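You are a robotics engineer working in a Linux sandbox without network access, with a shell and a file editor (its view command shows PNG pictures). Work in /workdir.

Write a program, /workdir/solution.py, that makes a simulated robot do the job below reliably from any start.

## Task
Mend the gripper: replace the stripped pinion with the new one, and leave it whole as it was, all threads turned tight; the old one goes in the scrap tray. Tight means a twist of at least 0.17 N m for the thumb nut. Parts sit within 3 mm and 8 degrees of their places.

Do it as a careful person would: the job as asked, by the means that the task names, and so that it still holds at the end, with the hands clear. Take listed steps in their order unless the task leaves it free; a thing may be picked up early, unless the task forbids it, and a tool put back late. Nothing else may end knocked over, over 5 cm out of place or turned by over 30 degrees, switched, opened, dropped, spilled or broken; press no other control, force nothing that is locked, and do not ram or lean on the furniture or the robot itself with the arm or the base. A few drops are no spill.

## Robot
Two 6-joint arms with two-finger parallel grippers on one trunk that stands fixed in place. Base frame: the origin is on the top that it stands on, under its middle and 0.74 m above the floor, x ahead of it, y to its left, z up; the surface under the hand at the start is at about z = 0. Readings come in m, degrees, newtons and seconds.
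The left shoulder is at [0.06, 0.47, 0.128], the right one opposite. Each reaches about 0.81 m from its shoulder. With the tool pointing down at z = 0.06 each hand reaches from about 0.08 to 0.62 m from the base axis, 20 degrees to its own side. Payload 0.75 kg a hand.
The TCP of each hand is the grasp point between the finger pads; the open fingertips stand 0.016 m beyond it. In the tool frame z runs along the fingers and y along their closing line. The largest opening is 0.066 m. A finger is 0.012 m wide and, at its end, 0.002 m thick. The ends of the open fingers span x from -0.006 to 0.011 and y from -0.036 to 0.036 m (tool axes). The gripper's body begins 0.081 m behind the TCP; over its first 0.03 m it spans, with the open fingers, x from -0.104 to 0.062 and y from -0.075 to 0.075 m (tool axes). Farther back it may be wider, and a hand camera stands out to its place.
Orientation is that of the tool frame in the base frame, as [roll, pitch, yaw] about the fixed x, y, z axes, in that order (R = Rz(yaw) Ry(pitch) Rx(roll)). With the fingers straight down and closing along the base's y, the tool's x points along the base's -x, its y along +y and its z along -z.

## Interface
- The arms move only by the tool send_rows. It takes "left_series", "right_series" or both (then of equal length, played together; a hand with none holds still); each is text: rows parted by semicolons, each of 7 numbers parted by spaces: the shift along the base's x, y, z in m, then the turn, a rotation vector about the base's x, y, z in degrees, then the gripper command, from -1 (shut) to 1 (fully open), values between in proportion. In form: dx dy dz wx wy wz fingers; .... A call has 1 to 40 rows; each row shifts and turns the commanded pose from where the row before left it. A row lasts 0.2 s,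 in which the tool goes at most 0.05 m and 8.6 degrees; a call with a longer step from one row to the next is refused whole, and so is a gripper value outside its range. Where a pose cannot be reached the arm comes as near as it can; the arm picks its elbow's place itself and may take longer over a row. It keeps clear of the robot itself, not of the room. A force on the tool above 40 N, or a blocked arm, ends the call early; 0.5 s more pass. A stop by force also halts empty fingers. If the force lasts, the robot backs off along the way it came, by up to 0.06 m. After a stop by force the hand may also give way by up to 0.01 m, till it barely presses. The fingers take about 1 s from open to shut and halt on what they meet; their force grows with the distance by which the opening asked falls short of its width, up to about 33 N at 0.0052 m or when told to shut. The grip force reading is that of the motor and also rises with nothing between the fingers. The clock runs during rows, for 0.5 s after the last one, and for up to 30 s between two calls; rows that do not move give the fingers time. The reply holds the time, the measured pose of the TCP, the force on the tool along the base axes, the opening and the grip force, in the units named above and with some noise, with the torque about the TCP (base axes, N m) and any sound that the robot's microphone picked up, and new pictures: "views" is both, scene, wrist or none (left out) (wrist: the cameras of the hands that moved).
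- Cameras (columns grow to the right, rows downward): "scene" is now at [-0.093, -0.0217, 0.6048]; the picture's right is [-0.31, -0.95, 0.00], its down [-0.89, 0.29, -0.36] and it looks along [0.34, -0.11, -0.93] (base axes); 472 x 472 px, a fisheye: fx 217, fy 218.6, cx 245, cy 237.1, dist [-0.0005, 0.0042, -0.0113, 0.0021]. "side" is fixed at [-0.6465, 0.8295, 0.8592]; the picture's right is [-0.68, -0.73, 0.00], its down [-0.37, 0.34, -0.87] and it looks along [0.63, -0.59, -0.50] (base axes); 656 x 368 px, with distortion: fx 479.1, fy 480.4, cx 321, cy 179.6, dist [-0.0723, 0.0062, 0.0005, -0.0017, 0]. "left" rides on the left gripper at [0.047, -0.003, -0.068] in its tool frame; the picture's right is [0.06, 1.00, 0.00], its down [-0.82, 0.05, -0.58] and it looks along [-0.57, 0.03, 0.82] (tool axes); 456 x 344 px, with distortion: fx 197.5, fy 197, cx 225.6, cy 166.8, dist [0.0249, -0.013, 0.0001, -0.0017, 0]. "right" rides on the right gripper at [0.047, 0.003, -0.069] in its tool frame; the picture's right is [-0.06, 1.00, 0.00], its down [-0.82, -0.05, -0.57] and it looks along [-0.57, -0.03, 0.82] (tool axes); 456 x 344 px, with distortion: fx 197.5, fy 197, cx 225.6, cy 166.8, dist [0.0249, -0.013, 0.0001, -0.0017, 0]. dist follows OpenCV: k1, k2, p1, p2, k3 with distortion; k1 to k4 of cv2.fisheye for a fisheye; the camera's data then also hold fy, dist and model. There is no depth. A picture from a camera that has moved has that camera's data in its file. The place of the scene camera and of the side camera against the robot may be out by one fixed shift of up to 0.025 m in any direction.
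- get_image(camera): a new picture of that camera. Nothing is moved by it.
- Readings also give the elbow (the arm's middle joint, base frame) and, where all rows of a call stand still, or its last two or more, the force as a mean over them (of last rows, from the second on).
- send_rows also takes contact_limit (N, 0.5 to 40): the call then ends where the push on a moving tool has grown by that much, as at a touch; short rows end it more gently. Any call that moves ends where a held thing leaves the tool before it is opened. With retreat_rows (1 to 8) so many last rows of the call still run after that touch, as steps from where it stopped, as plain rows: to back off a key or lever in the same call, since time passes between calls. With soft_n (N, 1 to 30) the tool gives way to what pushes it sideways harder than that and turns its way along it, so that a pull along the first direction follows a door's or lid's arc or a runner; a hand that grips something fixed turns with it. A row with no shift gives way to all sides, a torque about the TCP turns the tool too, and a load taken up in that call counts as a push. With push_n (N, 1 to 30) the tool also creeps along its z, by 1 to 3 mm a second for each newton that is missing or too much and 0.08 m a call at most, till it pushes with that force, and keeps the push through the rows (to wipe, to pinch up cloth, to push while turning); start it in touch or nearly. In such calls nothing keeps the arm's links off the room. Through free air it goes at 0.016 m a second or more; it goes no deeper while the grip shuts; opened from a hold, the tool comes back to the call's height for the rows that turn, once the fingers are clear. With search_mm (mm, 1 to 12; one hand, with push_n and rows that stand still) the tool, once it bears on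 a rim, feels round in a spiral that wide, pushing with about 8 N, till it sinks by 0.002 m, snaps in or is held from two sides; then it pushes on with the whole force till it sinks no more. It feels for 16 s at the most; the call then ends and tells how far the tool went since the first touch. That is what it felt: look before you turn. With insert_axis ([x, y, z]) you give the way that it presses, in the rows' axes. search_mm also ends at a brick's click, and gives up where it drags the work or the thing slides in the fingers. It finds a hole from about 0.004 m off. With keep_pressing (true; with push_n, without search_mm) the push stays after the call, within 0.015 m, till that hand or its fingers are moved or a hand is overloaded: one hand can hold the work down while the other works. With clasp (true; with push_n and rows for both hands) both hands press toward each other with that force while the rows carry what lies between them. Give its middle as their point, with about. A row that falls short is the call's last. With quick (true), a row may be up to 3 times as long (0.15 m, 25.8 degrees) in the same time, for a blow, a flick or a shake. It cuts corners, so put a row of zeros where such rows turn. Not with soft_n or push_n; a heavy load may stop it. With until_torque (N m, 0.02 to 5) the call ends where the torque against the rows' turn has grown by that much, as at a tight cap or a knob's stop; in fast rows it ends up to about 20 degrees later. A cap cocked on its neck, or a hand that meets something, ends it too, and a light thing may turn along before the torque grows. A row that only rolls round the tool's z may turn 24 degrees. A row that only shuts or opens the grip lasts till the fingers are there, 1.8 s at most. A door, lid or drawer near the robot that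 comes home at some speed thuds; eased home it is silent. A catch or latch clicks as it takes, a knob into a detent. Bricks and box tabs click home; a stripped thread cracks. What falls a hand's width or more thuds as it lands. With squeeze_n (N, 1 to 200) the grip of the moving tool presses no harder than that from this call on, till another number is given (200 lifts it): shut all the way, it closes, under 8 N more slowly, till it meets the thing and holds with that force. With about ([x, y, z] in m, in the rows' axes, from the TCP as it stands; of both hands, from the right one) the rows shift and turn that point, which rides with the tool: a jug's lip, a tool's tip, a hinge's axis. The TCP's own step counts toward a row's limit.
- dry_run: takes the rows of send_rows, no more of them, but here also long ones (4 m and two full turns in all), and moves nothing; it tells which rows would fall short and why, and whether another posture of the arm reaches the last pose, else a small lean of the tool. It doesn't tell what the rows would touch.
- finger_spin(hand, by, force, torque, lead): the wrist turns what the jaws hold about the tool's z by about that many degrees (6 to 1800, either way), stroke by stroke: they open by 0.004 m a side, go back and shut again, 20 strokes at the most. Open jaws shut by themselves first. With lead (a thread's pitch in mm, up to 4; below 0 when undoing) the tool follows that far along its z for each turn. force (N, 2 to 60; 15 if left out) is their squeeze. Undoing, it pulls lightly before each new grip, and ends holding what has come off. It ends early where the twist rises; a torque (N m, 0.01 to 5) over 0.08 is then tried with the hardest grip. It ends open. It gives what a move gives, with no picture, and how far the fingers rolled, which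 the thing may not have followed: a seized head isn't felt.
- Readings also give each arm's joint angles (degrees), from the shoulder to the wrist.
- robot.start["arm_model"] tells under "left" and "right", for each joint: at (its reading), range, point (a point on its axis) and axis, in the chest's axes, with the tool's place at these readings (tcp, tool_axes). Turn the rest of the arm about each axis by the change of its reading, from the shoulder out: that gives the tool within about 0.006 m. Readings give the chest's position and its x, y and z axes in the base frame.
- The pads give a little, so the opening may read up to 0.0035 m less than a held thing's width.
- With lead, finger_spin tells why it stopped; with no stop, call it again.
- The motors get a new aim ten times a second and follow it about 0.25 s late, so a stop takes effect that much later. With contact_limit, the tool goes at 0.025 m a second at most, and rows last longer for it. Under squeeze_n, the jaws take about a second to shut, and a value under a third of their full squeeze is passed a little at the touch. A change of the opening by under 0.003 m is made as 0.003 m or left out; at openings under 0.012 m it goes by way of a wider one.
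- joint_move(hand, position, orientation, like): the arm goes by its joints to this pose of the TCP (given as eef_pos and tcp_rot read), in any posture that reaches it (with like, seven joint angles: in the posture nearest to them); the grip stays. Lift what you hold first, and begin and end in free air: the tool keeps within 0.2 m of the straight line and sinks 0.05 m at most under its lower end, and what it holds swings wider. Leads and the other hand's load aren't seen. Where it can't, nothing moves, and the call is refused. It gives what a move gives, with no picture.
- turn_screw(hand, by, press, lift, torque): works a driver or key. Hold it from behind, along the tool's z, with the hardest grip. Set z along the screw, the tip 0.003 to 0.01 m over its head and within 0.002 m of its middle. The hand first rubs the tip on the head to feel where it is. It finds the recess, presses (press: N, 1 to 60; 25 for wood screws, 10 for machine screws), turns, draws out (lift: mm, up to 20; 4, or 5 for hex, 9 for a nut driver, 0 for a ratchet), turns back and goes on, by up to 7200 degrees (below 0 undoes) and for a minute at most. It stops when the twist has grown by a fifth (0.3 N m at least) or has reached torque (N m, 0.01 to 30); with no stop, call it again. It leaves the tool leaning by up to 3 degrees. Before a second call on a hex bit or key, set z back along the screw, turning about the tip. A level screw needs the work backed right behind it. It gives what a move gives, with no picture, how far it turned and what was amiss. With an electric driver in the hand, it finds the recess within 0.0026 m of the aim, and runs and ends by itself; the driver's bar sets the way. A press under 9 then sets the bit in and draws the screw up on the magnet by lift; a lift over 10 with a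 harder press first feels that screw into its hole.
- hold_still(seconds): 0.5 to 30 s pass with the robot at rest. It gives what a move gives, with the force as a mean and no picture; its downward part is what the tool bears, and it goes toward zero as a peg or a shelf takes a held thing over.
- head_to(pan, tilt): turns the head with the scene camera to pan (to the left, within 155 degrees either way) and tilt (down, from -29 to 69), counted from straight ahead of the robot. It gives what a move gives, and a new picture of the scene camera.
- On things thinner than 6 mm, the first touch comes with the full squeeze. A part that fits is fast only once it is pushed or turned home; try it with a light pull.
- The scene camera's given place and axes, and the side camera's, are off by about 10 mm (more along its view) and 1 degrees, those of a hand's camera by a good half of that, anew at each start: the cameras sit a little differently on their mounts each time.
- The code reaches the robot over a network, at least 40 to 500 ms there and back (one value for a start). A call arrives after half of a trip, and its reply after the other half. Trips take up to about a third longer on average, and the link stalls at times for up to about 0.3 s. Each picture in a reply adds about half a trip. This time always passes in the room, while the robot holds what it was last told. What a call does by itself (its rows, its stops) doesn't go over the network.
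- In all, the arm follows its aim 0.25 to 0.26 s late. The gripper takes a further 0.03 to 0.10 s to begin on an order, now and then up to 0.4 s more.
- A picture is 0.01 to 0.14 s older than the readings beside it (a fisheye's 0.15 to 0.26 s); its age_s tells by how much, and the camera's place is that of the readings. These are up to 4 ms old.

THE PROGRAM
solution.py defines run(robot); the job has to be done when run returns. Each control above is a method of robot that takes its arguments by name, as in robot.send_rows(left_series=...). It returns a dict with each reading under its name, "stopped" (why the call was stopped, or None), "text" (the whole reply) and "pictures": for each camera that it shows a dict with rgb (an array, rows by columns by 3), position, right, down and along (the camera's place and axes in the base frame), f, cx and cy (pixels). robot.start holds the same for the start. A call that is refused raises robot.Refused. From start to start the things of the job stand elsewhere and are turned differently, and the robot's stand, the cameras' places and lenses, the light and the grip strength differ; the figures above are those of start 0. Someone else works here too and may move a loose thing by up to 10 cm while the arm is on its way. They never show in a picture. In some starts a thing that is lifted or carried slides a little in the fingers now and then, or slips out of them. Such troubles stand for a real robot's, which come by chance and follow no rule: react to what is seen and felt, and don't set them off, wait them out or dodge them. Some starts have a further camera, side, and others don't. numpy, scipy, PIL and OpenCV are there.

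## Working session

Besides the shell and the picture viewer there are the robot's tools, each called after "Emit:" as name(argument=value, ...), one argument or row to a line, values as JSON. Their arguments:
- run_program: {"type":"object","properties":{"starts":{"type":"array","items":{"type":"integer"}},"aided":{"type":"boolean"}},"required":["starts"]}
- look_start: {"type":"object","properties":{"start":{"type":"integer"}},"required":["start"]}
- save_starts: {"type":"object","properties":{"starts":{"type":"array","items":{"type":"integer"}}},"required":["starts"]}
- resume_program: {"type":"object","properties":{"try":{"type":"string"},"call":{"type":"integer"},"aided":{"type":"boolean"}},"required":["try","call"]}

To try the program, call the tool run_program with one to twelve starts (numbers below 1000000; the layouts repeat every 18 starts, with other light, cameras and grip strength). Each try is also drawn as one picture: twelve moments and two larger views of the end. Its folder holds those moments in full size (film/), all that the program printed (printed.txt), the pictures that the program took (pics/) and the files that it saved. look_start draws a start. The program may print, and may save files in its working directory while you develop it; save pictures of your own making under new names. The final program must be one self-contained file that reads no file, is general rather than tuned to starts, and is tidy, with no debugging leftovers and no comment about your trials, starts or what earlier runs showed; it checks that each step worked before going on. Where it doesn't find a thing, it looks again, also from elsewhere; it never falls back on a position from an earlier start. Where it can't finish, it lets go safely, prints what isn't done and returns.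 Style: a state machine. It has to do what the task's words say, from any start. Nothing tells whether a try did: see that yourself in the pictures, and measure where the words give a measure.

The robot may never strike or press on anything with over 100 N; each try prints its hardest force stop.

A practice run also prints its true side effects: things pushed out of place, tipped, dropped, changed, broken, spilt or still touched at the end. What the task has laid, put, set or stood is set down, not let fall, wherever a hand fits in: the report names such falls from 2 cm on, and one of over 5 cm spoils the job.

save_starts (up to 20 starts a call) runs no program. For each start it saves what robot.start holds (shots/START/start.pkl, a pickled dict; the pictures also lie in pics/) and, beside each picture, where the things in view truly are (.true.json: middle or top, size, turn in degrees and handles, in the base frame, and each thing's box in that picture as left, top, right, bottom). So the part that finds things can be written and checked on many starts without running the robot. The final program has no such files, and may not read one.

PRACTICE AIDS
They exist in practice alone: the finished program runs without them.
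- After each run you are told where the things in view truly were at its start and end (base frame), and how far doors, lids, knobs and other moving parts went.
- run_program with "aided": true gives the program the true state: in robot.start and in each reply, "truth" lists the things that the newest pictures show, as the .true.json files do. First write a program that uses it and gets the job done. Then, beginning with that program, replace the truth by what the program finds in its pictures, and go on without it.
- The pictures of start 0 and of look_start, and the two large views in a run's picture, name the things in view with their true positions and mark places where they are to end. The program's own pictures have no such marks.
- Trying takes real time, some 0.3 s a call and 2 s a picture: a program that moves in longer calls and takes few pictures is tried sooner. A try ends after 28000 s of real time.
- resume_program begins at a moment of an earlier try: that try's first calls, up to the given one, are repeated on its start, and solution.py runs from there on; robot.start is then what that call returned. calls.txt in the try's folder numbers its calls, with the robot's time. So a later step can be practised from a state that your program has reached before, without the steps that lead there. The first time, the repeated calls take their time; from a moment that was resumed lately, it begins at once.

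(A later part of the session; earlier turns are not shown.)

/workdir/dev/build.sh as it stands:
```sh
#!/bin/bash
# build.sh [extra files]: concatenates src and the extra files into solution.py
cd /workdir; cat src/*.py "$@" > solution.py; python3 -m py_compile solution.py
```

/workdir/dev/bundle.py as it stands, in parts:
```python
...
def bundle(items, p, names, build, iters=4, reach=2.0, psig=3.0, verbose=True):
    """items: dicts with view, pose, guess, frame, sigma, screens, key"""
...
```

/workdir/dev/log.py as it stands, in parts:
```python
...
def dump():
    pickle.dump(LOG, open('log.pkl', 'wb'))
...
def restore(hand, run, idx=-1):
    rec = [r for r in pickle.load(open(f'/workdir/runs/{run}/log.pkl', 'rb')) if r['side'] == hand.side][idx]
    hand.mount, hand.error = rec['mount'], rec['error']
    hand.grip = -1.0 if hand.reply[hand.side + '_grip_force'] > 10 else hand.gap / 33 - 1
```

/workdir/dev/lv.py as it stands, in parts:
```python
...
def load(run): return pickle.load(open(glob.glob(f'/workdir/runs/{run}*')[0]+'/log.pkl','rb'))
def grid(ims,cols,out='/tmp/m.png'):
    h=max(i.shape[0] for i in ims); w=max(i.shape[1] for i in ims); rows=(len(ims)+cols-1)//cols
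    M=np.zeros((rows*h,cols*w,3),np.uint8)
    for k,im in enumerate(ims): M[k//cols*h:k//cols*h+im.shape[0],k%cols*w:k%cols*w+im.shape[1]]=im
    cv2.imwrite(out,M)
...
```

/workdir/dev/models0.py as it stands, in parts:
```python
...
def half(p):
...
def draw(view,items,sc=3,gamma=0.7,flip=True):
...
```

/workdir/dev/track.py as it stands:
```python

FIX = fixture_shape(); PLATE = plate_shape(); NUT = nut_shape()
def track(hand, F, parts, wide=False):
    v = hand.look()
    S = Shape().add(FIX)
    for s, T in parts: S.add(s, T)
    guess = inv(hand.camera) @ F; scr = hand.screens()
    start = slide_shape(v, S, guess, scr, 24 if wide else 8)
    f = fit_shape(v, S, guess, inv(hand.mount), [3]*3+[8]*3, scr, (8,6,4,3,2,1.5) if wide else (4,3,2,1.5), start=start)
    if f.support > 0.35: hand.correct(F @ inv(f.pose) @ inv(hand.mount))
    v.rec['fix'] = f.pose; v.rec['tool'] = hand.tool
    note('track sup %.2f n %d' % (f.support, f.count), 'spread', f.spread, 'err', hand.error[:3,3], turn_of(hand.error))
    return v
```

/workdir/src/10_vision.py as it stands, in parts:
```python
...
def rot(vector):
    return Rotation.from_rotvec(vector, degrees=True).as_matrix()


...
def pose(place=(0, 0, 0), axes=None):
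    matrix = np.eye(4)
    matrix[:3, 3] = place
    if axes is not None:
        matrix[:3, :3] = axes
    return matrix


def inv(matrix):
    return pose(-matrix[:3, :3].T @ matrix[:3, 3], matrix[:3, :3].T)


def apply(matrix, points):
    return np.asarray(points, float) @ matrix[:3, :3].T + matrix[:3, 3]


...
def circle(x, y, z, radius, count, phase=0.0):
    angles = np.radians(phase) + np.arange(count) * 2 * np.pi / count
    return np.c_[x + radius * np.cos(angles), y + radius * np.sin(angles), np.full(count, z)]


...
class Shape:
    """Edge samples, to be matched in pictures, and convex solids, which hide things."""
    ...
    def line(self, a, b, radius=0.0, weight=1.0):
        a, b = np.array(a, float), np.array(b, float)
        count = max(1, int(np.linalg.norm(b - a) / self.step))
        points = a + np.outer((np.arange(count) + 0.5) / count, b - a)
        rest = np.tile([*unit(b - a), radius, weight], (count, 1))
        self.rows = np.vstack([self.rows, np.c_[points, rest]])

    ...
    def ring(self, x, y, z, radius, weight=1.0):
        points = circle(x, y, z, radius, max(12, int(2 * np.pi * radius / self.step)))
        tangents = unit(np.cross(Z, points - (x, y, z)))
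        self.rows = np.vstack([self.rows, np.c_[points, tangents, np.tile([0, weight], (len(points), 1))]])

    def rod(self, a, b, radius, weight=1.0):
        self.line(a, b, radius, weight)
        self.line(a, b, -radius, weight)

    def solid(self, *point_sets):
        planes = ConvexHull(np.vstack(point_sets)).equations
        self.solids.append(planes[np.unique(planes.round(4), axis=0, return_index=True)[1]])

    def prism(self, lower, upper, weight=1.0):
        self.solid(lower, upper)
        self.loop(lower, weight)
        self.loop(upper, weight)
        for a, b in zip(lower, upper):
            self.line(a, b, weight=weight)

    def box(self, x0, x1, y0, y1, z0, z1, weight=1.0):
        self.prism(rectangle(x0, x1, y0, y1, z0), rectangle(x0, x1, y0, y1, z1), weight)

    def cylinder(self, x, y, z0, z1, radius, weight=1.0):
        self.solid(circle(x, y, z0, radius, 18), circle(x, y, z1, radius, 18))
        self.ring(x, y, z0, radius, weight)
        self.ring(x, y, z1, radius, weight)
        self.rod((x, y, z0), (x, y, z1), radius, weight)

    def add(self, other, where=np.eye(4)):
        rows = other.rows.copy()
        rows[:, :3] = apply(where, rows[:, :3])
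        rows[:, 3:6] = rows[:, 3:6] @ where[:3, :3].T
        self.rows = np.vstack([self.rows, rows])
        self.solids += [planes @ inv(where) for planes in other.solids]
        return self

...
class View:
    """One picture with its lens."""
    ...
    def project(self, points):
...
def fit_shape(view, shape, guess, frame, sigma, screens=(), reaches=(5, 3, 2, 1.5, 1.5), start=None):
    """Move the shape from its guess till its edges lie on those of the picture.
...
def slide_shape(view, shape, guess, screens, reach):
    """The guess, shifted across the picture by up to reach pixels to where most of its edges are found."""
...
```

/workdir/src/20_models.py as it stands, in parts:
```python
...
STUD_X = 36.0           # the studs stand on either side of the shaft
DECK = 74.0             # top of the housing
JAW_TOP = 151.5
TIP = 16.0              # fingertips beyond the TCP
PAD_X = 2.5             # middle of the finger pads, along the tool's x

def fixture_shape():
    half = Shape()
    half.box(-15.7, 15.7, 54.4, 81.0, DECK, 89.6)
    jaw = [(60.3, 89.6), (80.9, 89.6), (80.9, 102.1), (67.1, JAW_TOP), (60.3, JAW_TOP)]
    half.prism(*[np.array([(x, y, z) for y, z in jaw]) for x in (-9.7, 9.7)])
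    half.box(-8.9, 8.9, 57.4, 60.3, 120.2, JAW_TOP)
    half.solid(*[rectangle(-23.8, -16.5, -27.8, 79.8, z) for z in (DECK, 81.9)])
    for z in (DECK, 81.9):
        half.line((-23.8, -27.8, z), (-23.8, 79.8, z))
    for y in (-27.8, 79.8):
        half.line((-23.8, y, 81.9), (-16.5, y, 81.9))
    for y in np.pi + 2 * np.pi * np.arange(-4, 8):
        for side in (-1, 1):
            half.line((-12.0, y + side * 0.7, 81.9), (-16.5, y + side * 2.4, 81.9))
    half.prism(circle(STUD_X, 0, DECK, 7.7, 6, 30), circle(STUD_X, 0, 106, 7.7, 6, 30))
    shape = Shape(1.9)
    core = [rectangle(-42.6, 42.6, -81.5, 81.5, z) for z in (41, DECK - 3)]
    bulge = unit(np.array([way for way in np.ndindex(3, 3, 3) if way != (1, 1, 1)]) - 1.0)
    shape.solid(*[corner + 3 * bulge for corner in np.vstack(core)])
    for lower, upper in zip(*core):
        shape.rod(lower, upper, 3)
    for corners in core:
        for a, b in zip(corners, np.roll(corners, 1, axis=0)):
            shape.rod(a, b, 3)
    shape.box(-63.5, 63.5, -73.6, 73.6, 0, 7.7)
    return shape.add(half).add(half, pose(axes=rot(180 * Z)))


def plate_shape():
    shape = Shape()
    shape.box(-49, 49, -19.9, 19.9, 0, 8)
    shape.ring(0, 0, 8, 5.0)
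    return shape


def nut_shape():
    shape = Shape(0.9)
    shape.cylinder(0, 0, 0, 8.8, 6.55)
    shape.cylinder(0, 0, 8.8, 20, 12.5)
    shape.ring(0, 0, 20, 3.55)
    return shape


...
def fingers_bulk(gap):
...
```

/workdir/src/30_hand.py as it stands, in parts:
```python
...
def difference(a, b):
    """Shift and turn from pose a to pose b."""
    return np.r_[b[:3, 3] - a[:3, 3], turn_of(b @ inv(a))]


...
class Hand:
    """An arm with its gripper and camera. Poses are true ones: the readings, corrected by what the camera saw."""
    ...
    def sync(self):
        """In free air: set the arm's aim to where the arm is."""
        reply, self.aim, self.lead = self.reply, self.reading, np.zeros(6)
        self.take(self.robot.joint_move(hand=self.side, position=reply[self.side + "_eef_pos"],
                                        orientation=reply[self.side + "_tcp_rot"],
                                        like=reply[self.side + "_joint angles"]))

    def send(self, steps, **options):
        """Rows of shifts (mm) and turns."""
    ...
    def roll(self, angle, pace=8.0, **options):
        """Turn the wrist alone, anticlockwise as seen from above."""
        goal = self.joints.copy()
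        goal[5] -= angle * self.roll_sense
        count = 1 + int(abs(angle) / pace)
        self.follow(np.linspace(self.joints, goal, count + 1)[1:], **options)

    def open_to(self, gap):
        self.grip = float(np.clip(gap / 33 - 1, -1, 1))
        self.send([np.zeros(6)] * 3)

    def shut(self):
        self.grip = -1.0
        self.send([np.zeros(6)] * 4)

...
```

View /tmp/m.png

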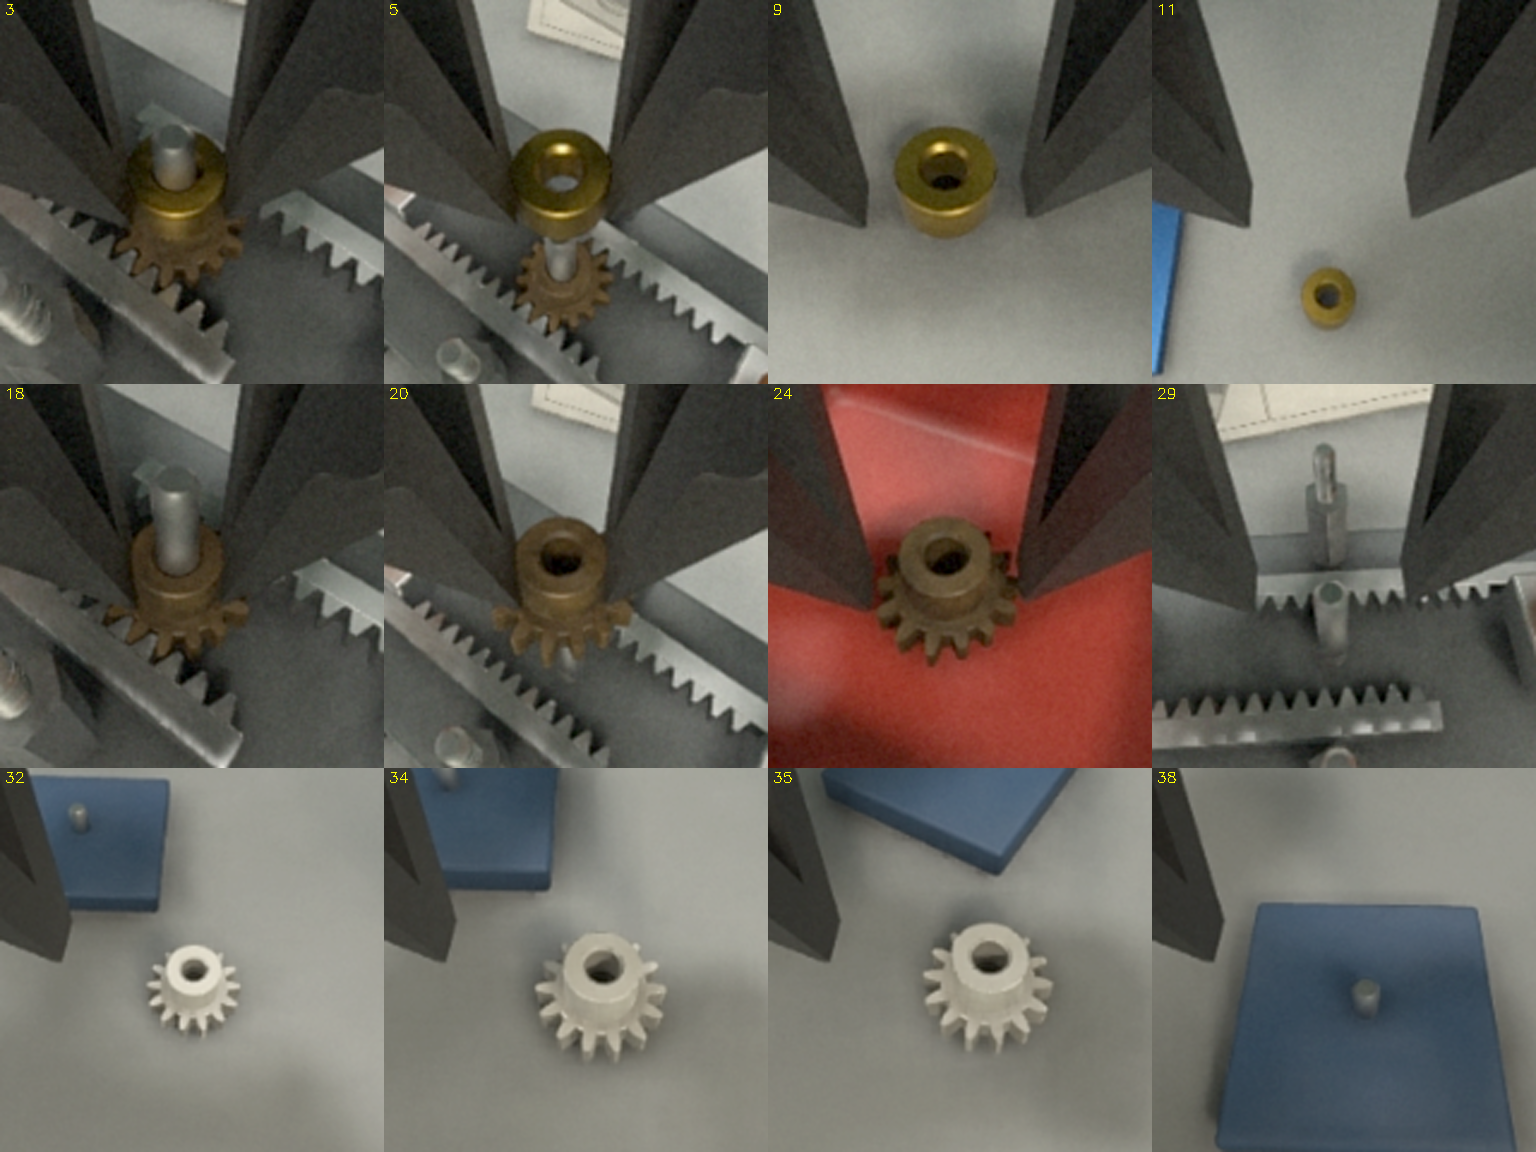

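```bash
cd /workdir; cat > dev/lib.py <<'E'
import sys,glob,pickle,os
sys.path.insert(0,'/workdir/dev')
for f in sorted(glob.glob('/workdir/src/*.py')): exec(compile(open(f).read(),f,'exec'))
from lv import load,grid,show
from models0 import draw
from bundle import bundle
np.set_printoptions(precision=2,suppress=True,linewidth=200)
def toolof(r): return pose(r['reading'][:3,3]+r['error'][:3,3], r['error'][:3,:3]@r['reading'][:3,:3])
def screens_of(r): return [(fingers_bulk(r['gap']),inv(r['mount']),1.0)]
def crop_at(im,v,T,sc,half=45,pt=(0,0,10)):
    u=v.project(apply(T,[pt]))[0]; c=((v.size-1-u)*sc).astype(int); h=int(half*sc)
    im=cv2.copyMakeBorder(im,h,h,h,h,cv2.BORDER_CONSTANT); c=np.clip(c,0,v.size*sc).astype(int)
    return im[c[1]:c[1]+2*h,c[0]:c[0]+2*h]
E
cat > /tmp/a.py <<'E'
exec(open('/workdir/dev/lib.py').read())
FIX=fixture_shape()
def pins(p):
    s=Shape(0.9)
    s.rod((0,0,74),(0,0,p['sc']),p['sr']); s.ring(0,0,p['st'],p['str']); s.solid(circle(0,0,74,p['sr'],18),circle(0,0,p['sc'],p['sr'],18),circle(0,0,p['st'],p['str'],18))
    for x in (36,-36):
        s.rod((x,0,106),(x,0,p['uc']),p['ur']); s.ring(x,0,p['ut'],p['utr']); s.solid(circle(x,0,106,p['ur'],18),circle(x,0,p['uc'],p['ur'],18),circle(x,0,p['ut'],p['utr'],18))
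    return s
def bush(p):
    s=Shape(0.9); s.cylinder(0,0,0,p['bh'],p['br']); s.ring(0,0,p['bh'],p['bi']); return s
def pinion(p):
    s=Shape(0.9); s.cylinder(0,0,p['th'],20,p['hr']); s.ring(0,0,20,p['hi'])
    s.solid(circle(0,0,0,p['rr'],14),circle(0,0,p['th'],p['rr'],14))
    for k in range(14):
        t=Shape(0.9); c=np.array([(p['rr'],-p['rw'],0),(p['tr'],-p['tw'],0),(p['tr'],p['tw'],0),(p['rr'],p['rw'],0)]); u=c+p['th']*Z
        t.solid(c,u)
        for i in range(3): t.line(u[i],u[i+1])
        for i in (1,2): t.line(c[i],u[i])
        t.line(c[0],c[1]); t.line(c[2],c[3]); t.line(c[1],c[2])
        s.add(t,pose(axes=rot(k*360/14*Z)))
    return s
def plate(p):
    s=Shape(); s.box(-49,49,-19.9,19.9,0,8); s.ring(0,0,8,p['pc'])
    for x in (36,-36): s.ring(x,0,8,p['ps'])
    return s
p=dict(sr=4,sc=114,st=116,str=2.8,ur=3,uc=120,ut=122,utr=2,bh=11.5,br=10,bi=4.8,hr=9,hi=4.5,th=8,rr=11.5,rw=1.8,tr=16,tw=0.6,pc=5,ps=4)
def build(p,k):
    s=Shape().add(FIX).add(pins(p))
    if k>=1: s.add(pinion(p),pose((0,0,74)))
    if k>=2: s.add(bush(p),pose((0,0,94)))
    if k>=3: s.add(plate(p),pose((0,0,106)))
    return s
A,B=load('010'),load('011')
def item(r,k): return dict(view=View(r['picture']),guess=r['fix'],pose=r['fix'],frame=inv(r['mount']),sigma=[3]*3+[8]*3,screens=screens_of(r),key=k)
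if __name__=='__main__':
    items=[item(A[i],2) for i in range(34,39)]+[item(B[i],2) for i in range(3)]+[item(B[i],1) for i in range(12,18)]+[item(B[i],0) for i in range(27,30)]+[item(A[i],3) for i in range(20,26)]
    p=bundle(items,p,[n for n in p if n not in('sc','uc')],build,iters=4)
    pickle.dump(p,open('/tmp/p.pkl','wb'))
    grid([crop_at(draw(I['view'],[(build(p,I['key']),I['pose'],I['screens'])],4),I['view'],I['pose'],4,65,(0,0,105)) for I in [items[k] for k in (3,4,11,16,19,22)]],3)
E
OPENBLAS_NUM_THREADS=1 python3 /tmp/a.py
```

```text
0 support 0.605 min 0.493 rms 0.322 maxstep 0.46
1 support 0.610 min 0.500 rms 0.321 maxstep 0.48
2 support 0.613 min 0.505 rms 0.319 maxstep 0.23
3 support 0.612 min 0.495 rms 0.319 maxstep 0.23
sr=3.95(0.02) st=117.22(0.08) str=2.62(0.03) ur=2.87(0.02) ut=122.69(0.16) utr=1.86(0.04) bh=11.22(0.08) br=9.96(0.02) bi=4.41(0.08) hr=8.93(0.03) hi=3.78(0.07) th=8.10(0.07) rr=11.48(2.95) rw=1.70(0.56) tr=15.78(0.04) tw=0.97(0.04) pc=4.89(0.07) ps=3.81(0.05)
```

View /tmp/m.png

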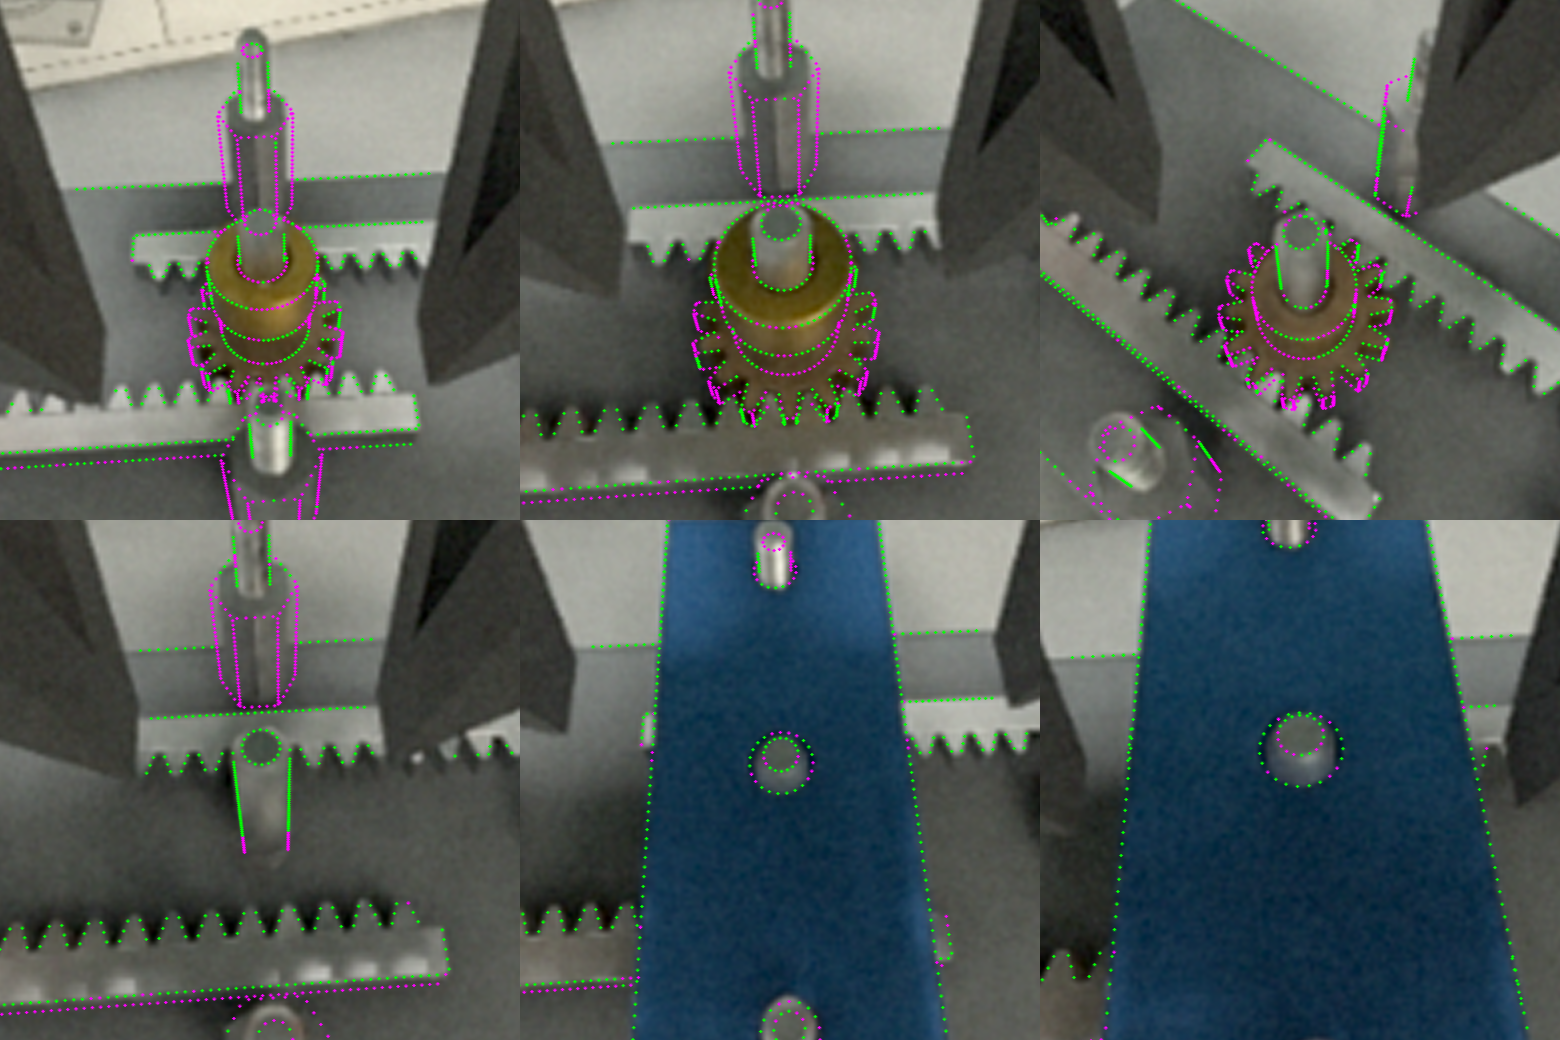

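```bash
cd /workdir; sed -i '/half.prism(circle(STUD_X/d' src/20_models.py; cat > /tmp/b.py <<'E'
__name__='x'
exec(open('/tmp/a.py').read())
p=pickle.load(open('/tmp/p.pkl','rb')); p.update(so=6.6,ut=126,uc=124,sc=115,nr=12.5,nn=6.55,nz=8.8,ni=3.55,nt=20)
b0=build
def nut(p):
    s=Shape(0.9); s.cylinder(0,0,0,p['nz'],p['nn']); s.cylinder(0,0,p['nz'],p['nt'],p['nr']); s.ring(0,0,p['nt'],p['ni']); return s
def build(p,k):
    if k=='pin': return pinion(p)
    if k=='nut': return nut(p)
    if k=='bush': return bush(p)
    s=b0(p,k)
    for x in (36,-36): s.prism(circle(x,0,74,p['so'],6),circle(x,0,106,p['so'],6))
    return s
items=[item(A[i],2) for i in range(34,39)]+[item(B[i],1) for i in range(12,16)]+[item(B[i],0) for i in range(27,30)]+[item(A[i],3) for i in range(20,26)]
p=bundle(items,p,['so','ut','utr','ur'],build,iters=4)
def free(r,k,c,yaw=0):
    v=View(r['picture']); T=inv(toolof(r)@r['mount'])@pose(c,rot(yaw*Z)); s=build(p,k); scr=screens_of(r)
    sig=[1.5,1.5,10,8,8,3]
    f=max((fit_shape(v,s,T@pose(axes=rot(a*Z)),T,sig,scr,start=slide_shape(v,s,T@pose(axes=rot(a*Z)),scr,20)) for a in ((0,6,12,18) if k=='pin' else (0,))),key=lambda f:f.support)
    print(k,round(f.support,2),difference(pose(c),toolof(r)@r['mount']@f.pose))
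    return dict(view=v,guess=f.pose,pose=f.pose,frame=f.pose,sigma=[1,1,5,3,3,3],screens=scr,key=k)
its=[free(B[i],'pin',(91,220,0),-128) for i in range(32,37)]+[free(B[i],'bush',(253,-341,0)) for i in (9,10,11)]+[free(A[i],'nut',c) for i,c in ((6,(251,-100,0)),(7,(251,-100,0)),(8,(251,-100,0)),(17,(253,-167,0)),(18,(253,-167,0)))]
p=bundle(its,p,['hi','th','tr','tw','rw','bi','bh','nz','ni','nn'],build,iters=3)
grid([crop_at(draw(I['view'],[(build(p,I['key']),I['pose'],I['screens'])],4),I['view'],I['pose'],4,45,(20,0,115)) for I in [items[k] for k in (1,10,15,17)]]+[crop_at(draw(I['view'],[(build(p,I['key']),I['pose'],I['screens'])],5),I['view'],I['pose'],5,36) for I in [its[k] for k in (0,2,3,5,6,8,9,11)]],4)
E
OPENBLAS_NUM_THREADS=1 python3 /tmp/b.py
```

```text
0 support 0.677 min 0.604 rms 0.306 maxstep 0.30
1 support 0.679 min 0.605 rms 0.299 maxstep 0.05
2 support 0.679 min 0.603 rms 0.299 maxstep 0.01
3 support 0.679 min 0.604 rms 0.299 maxstep 0.01
so=6.95(0.02) ut=126.10(0.08) utr=2.02(0.03) ur=2.95(0.02)
pin 0.58 [  -2.94    5.42    1.6    -0.3     1.94 -112.46]
pin 0.59 [  -2.04    3.69    1.86    0.53    1.81 -112.42]
pin 0.63 [  -0.71    3.33    1.55   -0.2     0.3  -112.78]
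pin 0.59 [  -1.15    2.43    2.29   -0.29    0.52 -112.88]
pin 0.56 [  -1.22    3.62    2.43   -0.31    0.94 -112.45]
bush 0.78 [-1.66  1.01 -1.3  -0.01 -1.31  0.04]
bush 0.76 [-1.03  1.61 -2.94  1.01  2.65 -0.12]
bush 0.92 [-1.59  2.07 -0.17 -0.4  -1.6   0.03]
nut 0.69 [ 0.    0.68 -0.29 -0.18 -0.91 -0.01]
nut 0.87 [ 0.06  0.32 -1.1  -0.13 -0.13 -0.  ]
nut 0.91 [ 0.42  0.58 -1.15 -0.54 -0.84  0.02]
nut 0.77 [ 0.12  0.34 -1.22  1.25 -0.27  0.02]
nut 0.86 [-0.3   0.13 -1.07  0.37 -0.19 -0.02]
0 support 0.727 min 0.545 rms 0.261 maxstep 0.61
1 support 0.757 min 0.611 rms 0.237 maxstep 0.13
2 support 0.762 min 0.601 rms 0.237 maxstep 0.04
hi=4.24(0.04) th=8.01(0.14) tr=16.02(0.06) tw=0.78(0.03) rw=1.87(0.05) bi=4.41(0.09) bh=11.44(0.35) nz=9.58(0.20) ni=3.34(0.05) nn=6.55(3.00)
```

View /tmp/m.png

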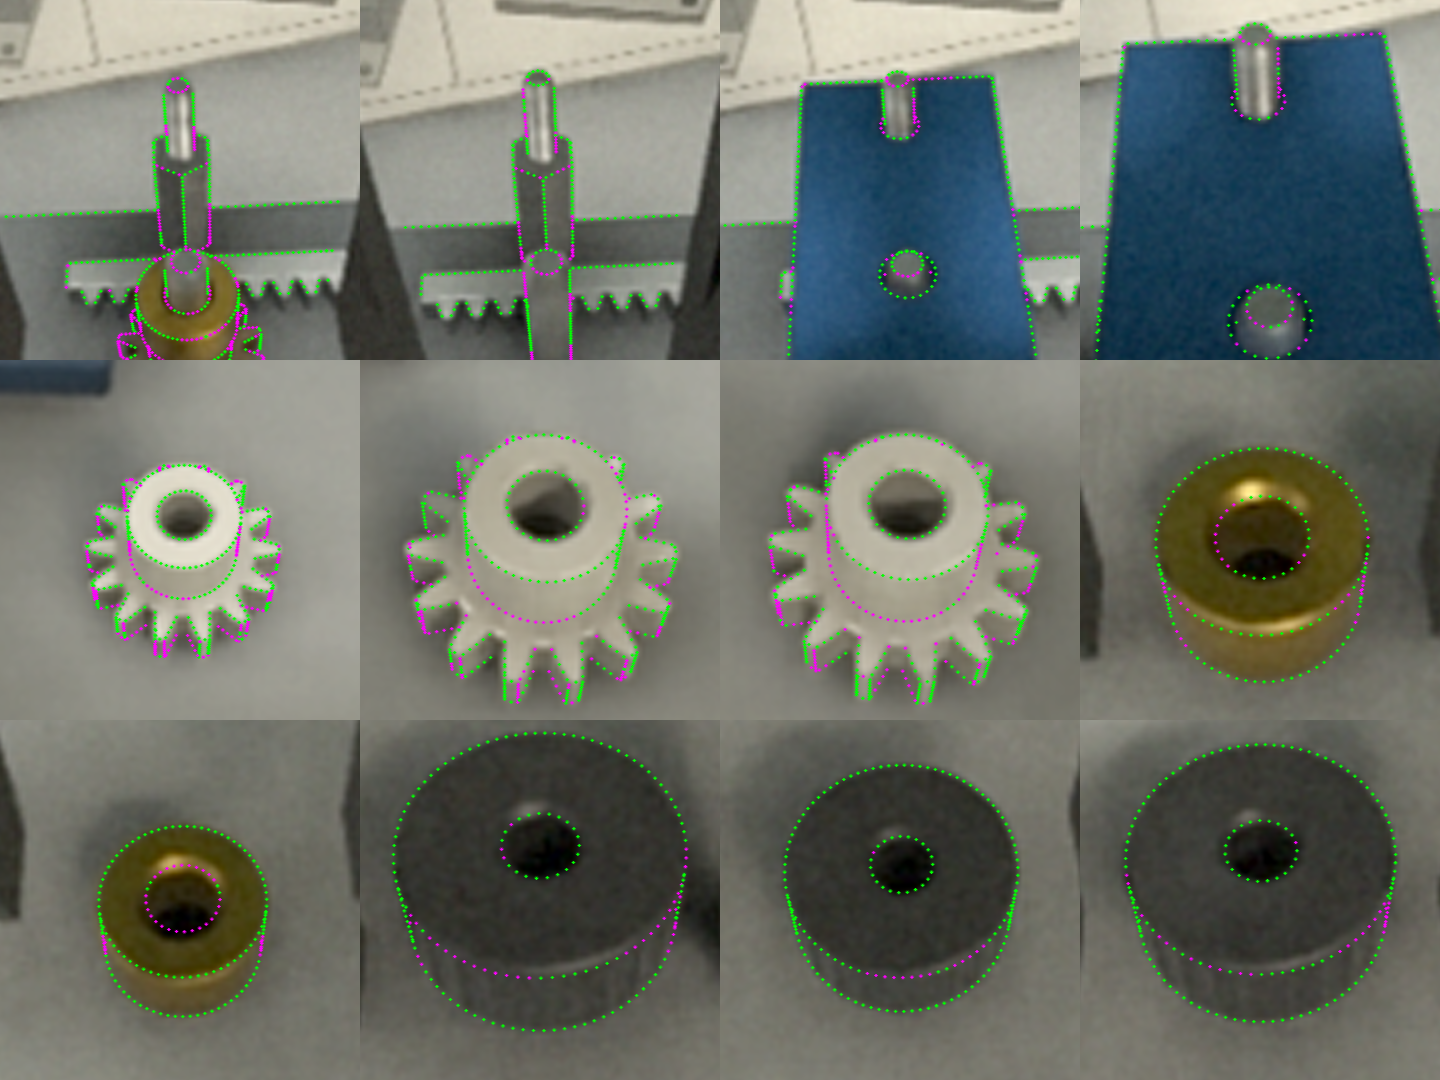

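```bash
cd /workdir; sed -n 10,22p runs/009_start7/calls.txt | tr '\n' ';'; python3 - <<'E'
s=open('/workdir/src/20_models.py').read()
s=s.replace('''    shape = Shape(1.9)
    core''','''    half.prism(circle(STUD_X, 0, DECK, 6.95, 6), circle(STUD_X, 0, 106, 6.95, 6))
    half.add(pin_shape(3.0, 2.0, 106, STUD_TOP), pose(STUD_X * X))
    shape = Shape(1.9)
    core''').replace('''    return shape.add(half).add(half, pose(axes=rot(180 * Z)))''','''    return shape.add(half).add(half, pose(axes=rot(180 * Z))).add(pin_shape(4.0, 2.6, DECK, SHAFT_TOP))''')
s=s.replace('''def fixture_shape():''','''def pin_shape(radius, tip_radius, bottom, top):
    shape = Shape()
    shape.solid(circle(0, 0, bottom, radius, 12), circle(0, 0, top - 2, radius, 12), circle(0, 0, top, tip_radius, 12))
    shape.rod(bottom * Z, (top - 2) * Z, radius)
    shape.ring(0, 0, top, tip_radius)
    return shape


def fixture_shape():''').replace('''JAW_TOP = 151.5
''','''SHAFT_TOP, STUD_TOP, JAW_TOP = 117.0, 126.0, 151.5
''').replace('''    shape.ring(0, 0, 8, 5.0)
''','''    for x, radius in ((-STUD_X, 3.8), (0, 4.9), (STUD_X, 3.8)):
        shape.ring(x, 0, 8, radius)
''').replace('''    shape.cylinder(0, 0, 0, 8.8, 6.55)
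    shape.cylinder(0, 0, 8.8, 20, 12.5)
    shape.ring(0, 0, 20, 3.55)
    return shape
''','''    shape.cylinder(0, 0, 0, 9.4, 6.55)
    shape.cylinder(0, 0, 9.4, 20, 12.5)
    shape.ring(0, 0, 20, 3.35)
    return shape


def bush_shape():
    shape = Shape(0.9)
    shape.cylinder(0, 0, 0, 11.4, 10.0)
    shape.ring(0, 0, 11.4, 4.4)
    return shape


def pinion_shape():
    """A tooth points along x."""
    tooth, lower = Shape(0.9), np.array([(11.5, -1.85, 0), (16, -0.8, 0), (16, 0.8, 0), (11.5, 1.85, 0)])
    upper = lower + 8 * Z
    tooth.solid(lower, upper)
    for k in range(3):
        tooth.line(upper[k], upper[k + 1])
        tooth.line(lower[k], lower[k + 1], weight=0.4)
    for k in (1, 2):
        tooth.line(lower[k], upper[k], weight=0.6)
    shape = Shape(0.9)
    shape.solid(circle(0, 0, 0, 11.5, TEETH), circle(0, 0, 8, 11.5, TEETH))
    shape.cylinder(0, 0, 8, 20, 8.95)
    shape.ring(0, 0, 20, 4.25)
    for k in range(TEETH):
        shape.add(tooth, pose(axes=rot(k * 360 / TEETH * Z)))
    return shape
''').replace('''TIP = 16.0 ''','''TEETH = 14
TIP = 16.0 ''')
open('/workdir/src/20_models.py','w').write(s)
E
cat > dev/exp3.py <<'E'
def run(robot):
    try:
        R = Hand(robot, 'right'); restore(R, '009_start7', 1); R.grip=-1
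        z = R.reading[:3,2]
        def step(a, n=1):
            R.send([np.r_[0,0,0,a*z]]*n+[np.zeros(6)]*2)
            r = robot.get_image(camera='right') if 0 else None
            print('%.1f:%.2f' % (R.reply['right_joint angles'][6], R.reply['right_wrist_torque'][2]), end=' ')
        def yaw():
            r = robot.get_image(camera='right'); print('\nyaw', [(t['yaw'], t['centre'][2]) for t in r['truth'] if t['name']=='thumb nut' and t['centre'][0]<0.14], r['text'][-80:])
        R.shut(); yaw()
        for k in range(16): step(-1.5)
        yaw()
        for k in range(6): step(-4)
        yaw()
        for k in range(10): step(3)
        yaw()
        for k in range(24): step(1.5)
        yaw()
    finally:
        dump()
E
dev/build.sh dev/log.py dev/track.py dev/exp3.py
```

```text
10 18.7 s send_rows;11 18.9 s get_image;12 21.0 s send_rows;13 22.4 s send_rows;14 24.9 s send_rows;15 27.3 s send_rows;16 29.6 s send_rows;17 32.0 s send_rows;18 33.7 s send_rows;19 39.3 s send_rows;20 40.6 s send_rows;21 41.6 s send_rows;22 41.8 s get_image;
```

Emit:
resume_program(
  try="009_start7",
  call=18,
  aided=true,
)

```text
start 7: the program ran to its end; ended at 112 s after 63 calls; force stops 0; side effects: gripper nut is still touched; picture: runs/012_start7/film.png
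truly, at the start (base frame, m): new pinion middle [0.091, 0.22, 0.01], turned -128.0 degrees; bridge plate middle [0.14, 0.03, 0.11], turned -90.0 degrees; thumb nut middle [0.104, 0.03, 0.124], turned -90.0 degrees; thumb nut middle [0.176, 0.03, 0.124], turned -90.0 degrees; scrap tray top [0.119, -0.185, 0.004], turned -117.0 degrees; peg stand middle [0.16, 0.27, 0.012], turned -90.0 degrees; light switch rocker middle [0.586, -0.486, 0.453], turned to 7.0 degrees (shut -7.0, open 7.0); second light switch rocker middle [0.586, -0.513, 0.453], turned to 7.0 degrees (shut -7.0, open 7.0); leaflet middle [0.419, -0.015, 0.133], turned -77.0 degrees
truly, at the end (base frame, m): new pinion middle [0.091, 0.22, 0.01], turned -128.0 degrees; bridge plate middle [0.14, 0.03, 0.11], turned -90.0 degrees; thumb nut middle [0.104, 0.03, 0.124], turned -107.0 degrees; thumb nut middle [0.176, 0.03, 0.124], turned -90.0 degrees; stripped pinion middle [0.14, 0.03, 0.084], turned -90.0 degrees; scrap tray top [0.119, -0.185, 0.004], turned -117.0 degrees; scrap tray middle [0.119, -0.185, 0.016], turned -117.0 degrees; peg stand middle [0.16, 0.27, 0.012], turned -90.0 degrees; leaflet middle [0.419, -0.015, 0.133], turned -77.0 degrees
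truly, parts that move: light switch rocker turns from -7 (shut) to 7 (open) degrees: 7 at the start, 7 to 7 on the way, 7 at the end; second light switch rocker turns from -7 (shut) to 7 (open) degrees: 7 at the start, 7 to 7 on the way, 7 at the end

yaw [(-90.0, 0.124)] taken
153.5:-0.09 151.7:-0.11 150.4:-0.09 149.0:-0.06 147.3:-0.08 146.0:-0.11 144.1:-0.07 142.7:-0.07 141.3:-0.10 140.1:-0.08 138.0:-0.05 136.7:-0.08 135.5:-0.08 133.7:-0.10 132.4:-0.05 131.0:-0.07 
yaw [(-66.0, 0.124)] taken
126.7:-0.03 122.6:-0.06 118.6:-0.09 114.6:-0.07 110.7:-0.07 106.9:-0.05 
yaw [(-42.0, 0.125)] taken
109.2:0.06 112.2:0.07 115.1:0.05 118.0:0.06 121.1:0.09 123.9:0.02 126.8:0.06 130.1:0.04 133.0:0.07 135.8:0.09 
yaw [(-71.0, 0.124)] taken
137.4:0.03 139.1:0.08 140.2:0.07 142.0:0.08 143.7:0.12 144.8:0.07 146.4:0.08 148.1:0.08 149.2:0.07 151.0:0.12 152.5:0.14 153.9:0.10 155.4:0.05 157.0:0.10 158.6:0.15 159.9:0.14 161.4:0.16 162.9:0.16 164.3:0.13 165.7:0.18 166.9:0.19 168.6:0.19 169.8:0.19 171.4:0.28 
yaw [(-107.0, 0.124)] taken
```

```bash
cd /workdir; cat > dev/exp3.py <<'E'
def run(robot):
    try:
        R = Hand(robot, 'right'); restore(R, '009_start7', 1); R.grip=-1
        R.open_to(34); R.sync(); R.roll(180); R.shut()
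        z = R.aim[:3,2]
        def step(a, n=1):
            R.send([np.r_[0,0,0,a*z]]*n+[np.zeros(6)]*5)
            r = robot.get_image(camera='right')
            print('%.1f:%.2f' % (R.reply['right_joint angles'][6], R.reply['right_wrist_torque'][2]), [(t['yaw'], t['centre'][2]) for t in r['truth'] if t['name']=='thumb nut' and t['centre'][0]<0.14], [l for l in R.reply['text'].split('\n') if 'sound' in l or 'crack' in l or 'hear' in l])
        for k in range(22): step(4, 2)
    finally:
        dump()
E
dev/build.sh dev/log.py dev/track.py dev/exp3.py
```

```text
(no output)
```

Emit:
resume_program(
  try="009_start7",
  call=18,
  aided=true,
)

```text
start 7: the program ran to its end; ended at 99 s after 49 calls; force stops 1, the hardest at 47 N; side effects: gripper nut is still touched; picture: runs/013_start7/film.png
truly, at the start (base frame, m): new pinion middle [0.091, 0.22, 0.01], turned -128.0 degrees; bridge plate middle [0.14, 0.03, 0.11], turned -90.0 degrees; thumb nut middle [0.104, 0.03, 0.124], turned -90.0 degrees; thumb nut middle [0.176, 0.03, 0.124], turned -90.0 degrees; scrap tray top [0.119, -0.185, 0.004], turned -117.0 degrees; peg stand middle [0.16, 0.27, 0.012], turned -90.0 degrees; light switch rocker middle [0.586, -0.486, 0.453], turned to 7.0 degrees (shut -7.0, open 7.0); second light switch rocker middle [0.586, -0.513, 0.453], turned to 7.0 degrees (shut -7.0, open 7.0); leaflet middle [0.419, -0.015, 0.133], turned -77.0 degrees
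truly, at the end (base frame, m): new pinion middle [0.091, 0.22, 0.01], turned -128.0 degrees; bridge plate middle [0.14, 0.03, 0.11], turned -90.0 degrees; thumb nut middle [0.104, 0.03, 0.124], turned -179.0 degrees; thumb nut middle [0.176, 0.03, 0.124], turned -90.0 degrees; scrap tray top [0.119, -0.185, 0.004], turned -117.0 degrees; scrap tray middle [0.119, -0.185, 0.016], turned -117.0 degrees; peg stand middle [0.16, 0.27, 0.012], turned -90.0 degrees; leaflet middle [0.419, -0.015, 0.133], turned -77.0 degrees
truly, parts that move: light switch rocker turns from -7 (shut) to 7 (open) degrees: 7 at the start, 7 to 7 on the way, 7 at the end; second light switch rocker turns from -7 (shut) to 7 (open) degrees: 7 at the start, 7 to 7 on the way, 7 at the end
-18.1:0.10 [(-98.0, 0.124)] []
-10.2:0.17 [(-106.0, 0.124)] []
-2.6:0.30 [(-114.0, 0.124)] []
4.8:0.38 [(-121.0, 0.124)] []
13.7:0.15 [(-128.0, 0.124)] []
20.7:0.41 [(-132.0, 0.124)] []
29.4:0.35 [(-132.0, 0.124)] []
37.0:0.36 [(-133.0, 0.124)] []
46.1:0.16 [(-142.0, 0.124)] []
54.0:0.14 [(-149.0, 0.124)] []
61.8:0.19 [(-156.0, 0.124)] []
69.6:0.24 [(-164.0, 0.124)] []
77.3:0.28 [(-171.0, 0.124)] []
85.5:0.20 [(-172.0, 0.124)] []
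93.8:0.14 [(-172.0, 0.124)] []
101.2:0.33 [(-174.0, 0.124)] []
108.9:0.50 [(-178.0, 0.124)] []
117.1:0.41 [(-179.0, 0.124)] []
124.9:0.35 [(-179.0, 0.124)] []
132.5:0.50 [(-179.0, 0.124)] []
139.2:-0.06 [(-179.0, 0.124)] []
147.0:0.05 [(-179.0, 0.124)] []
```

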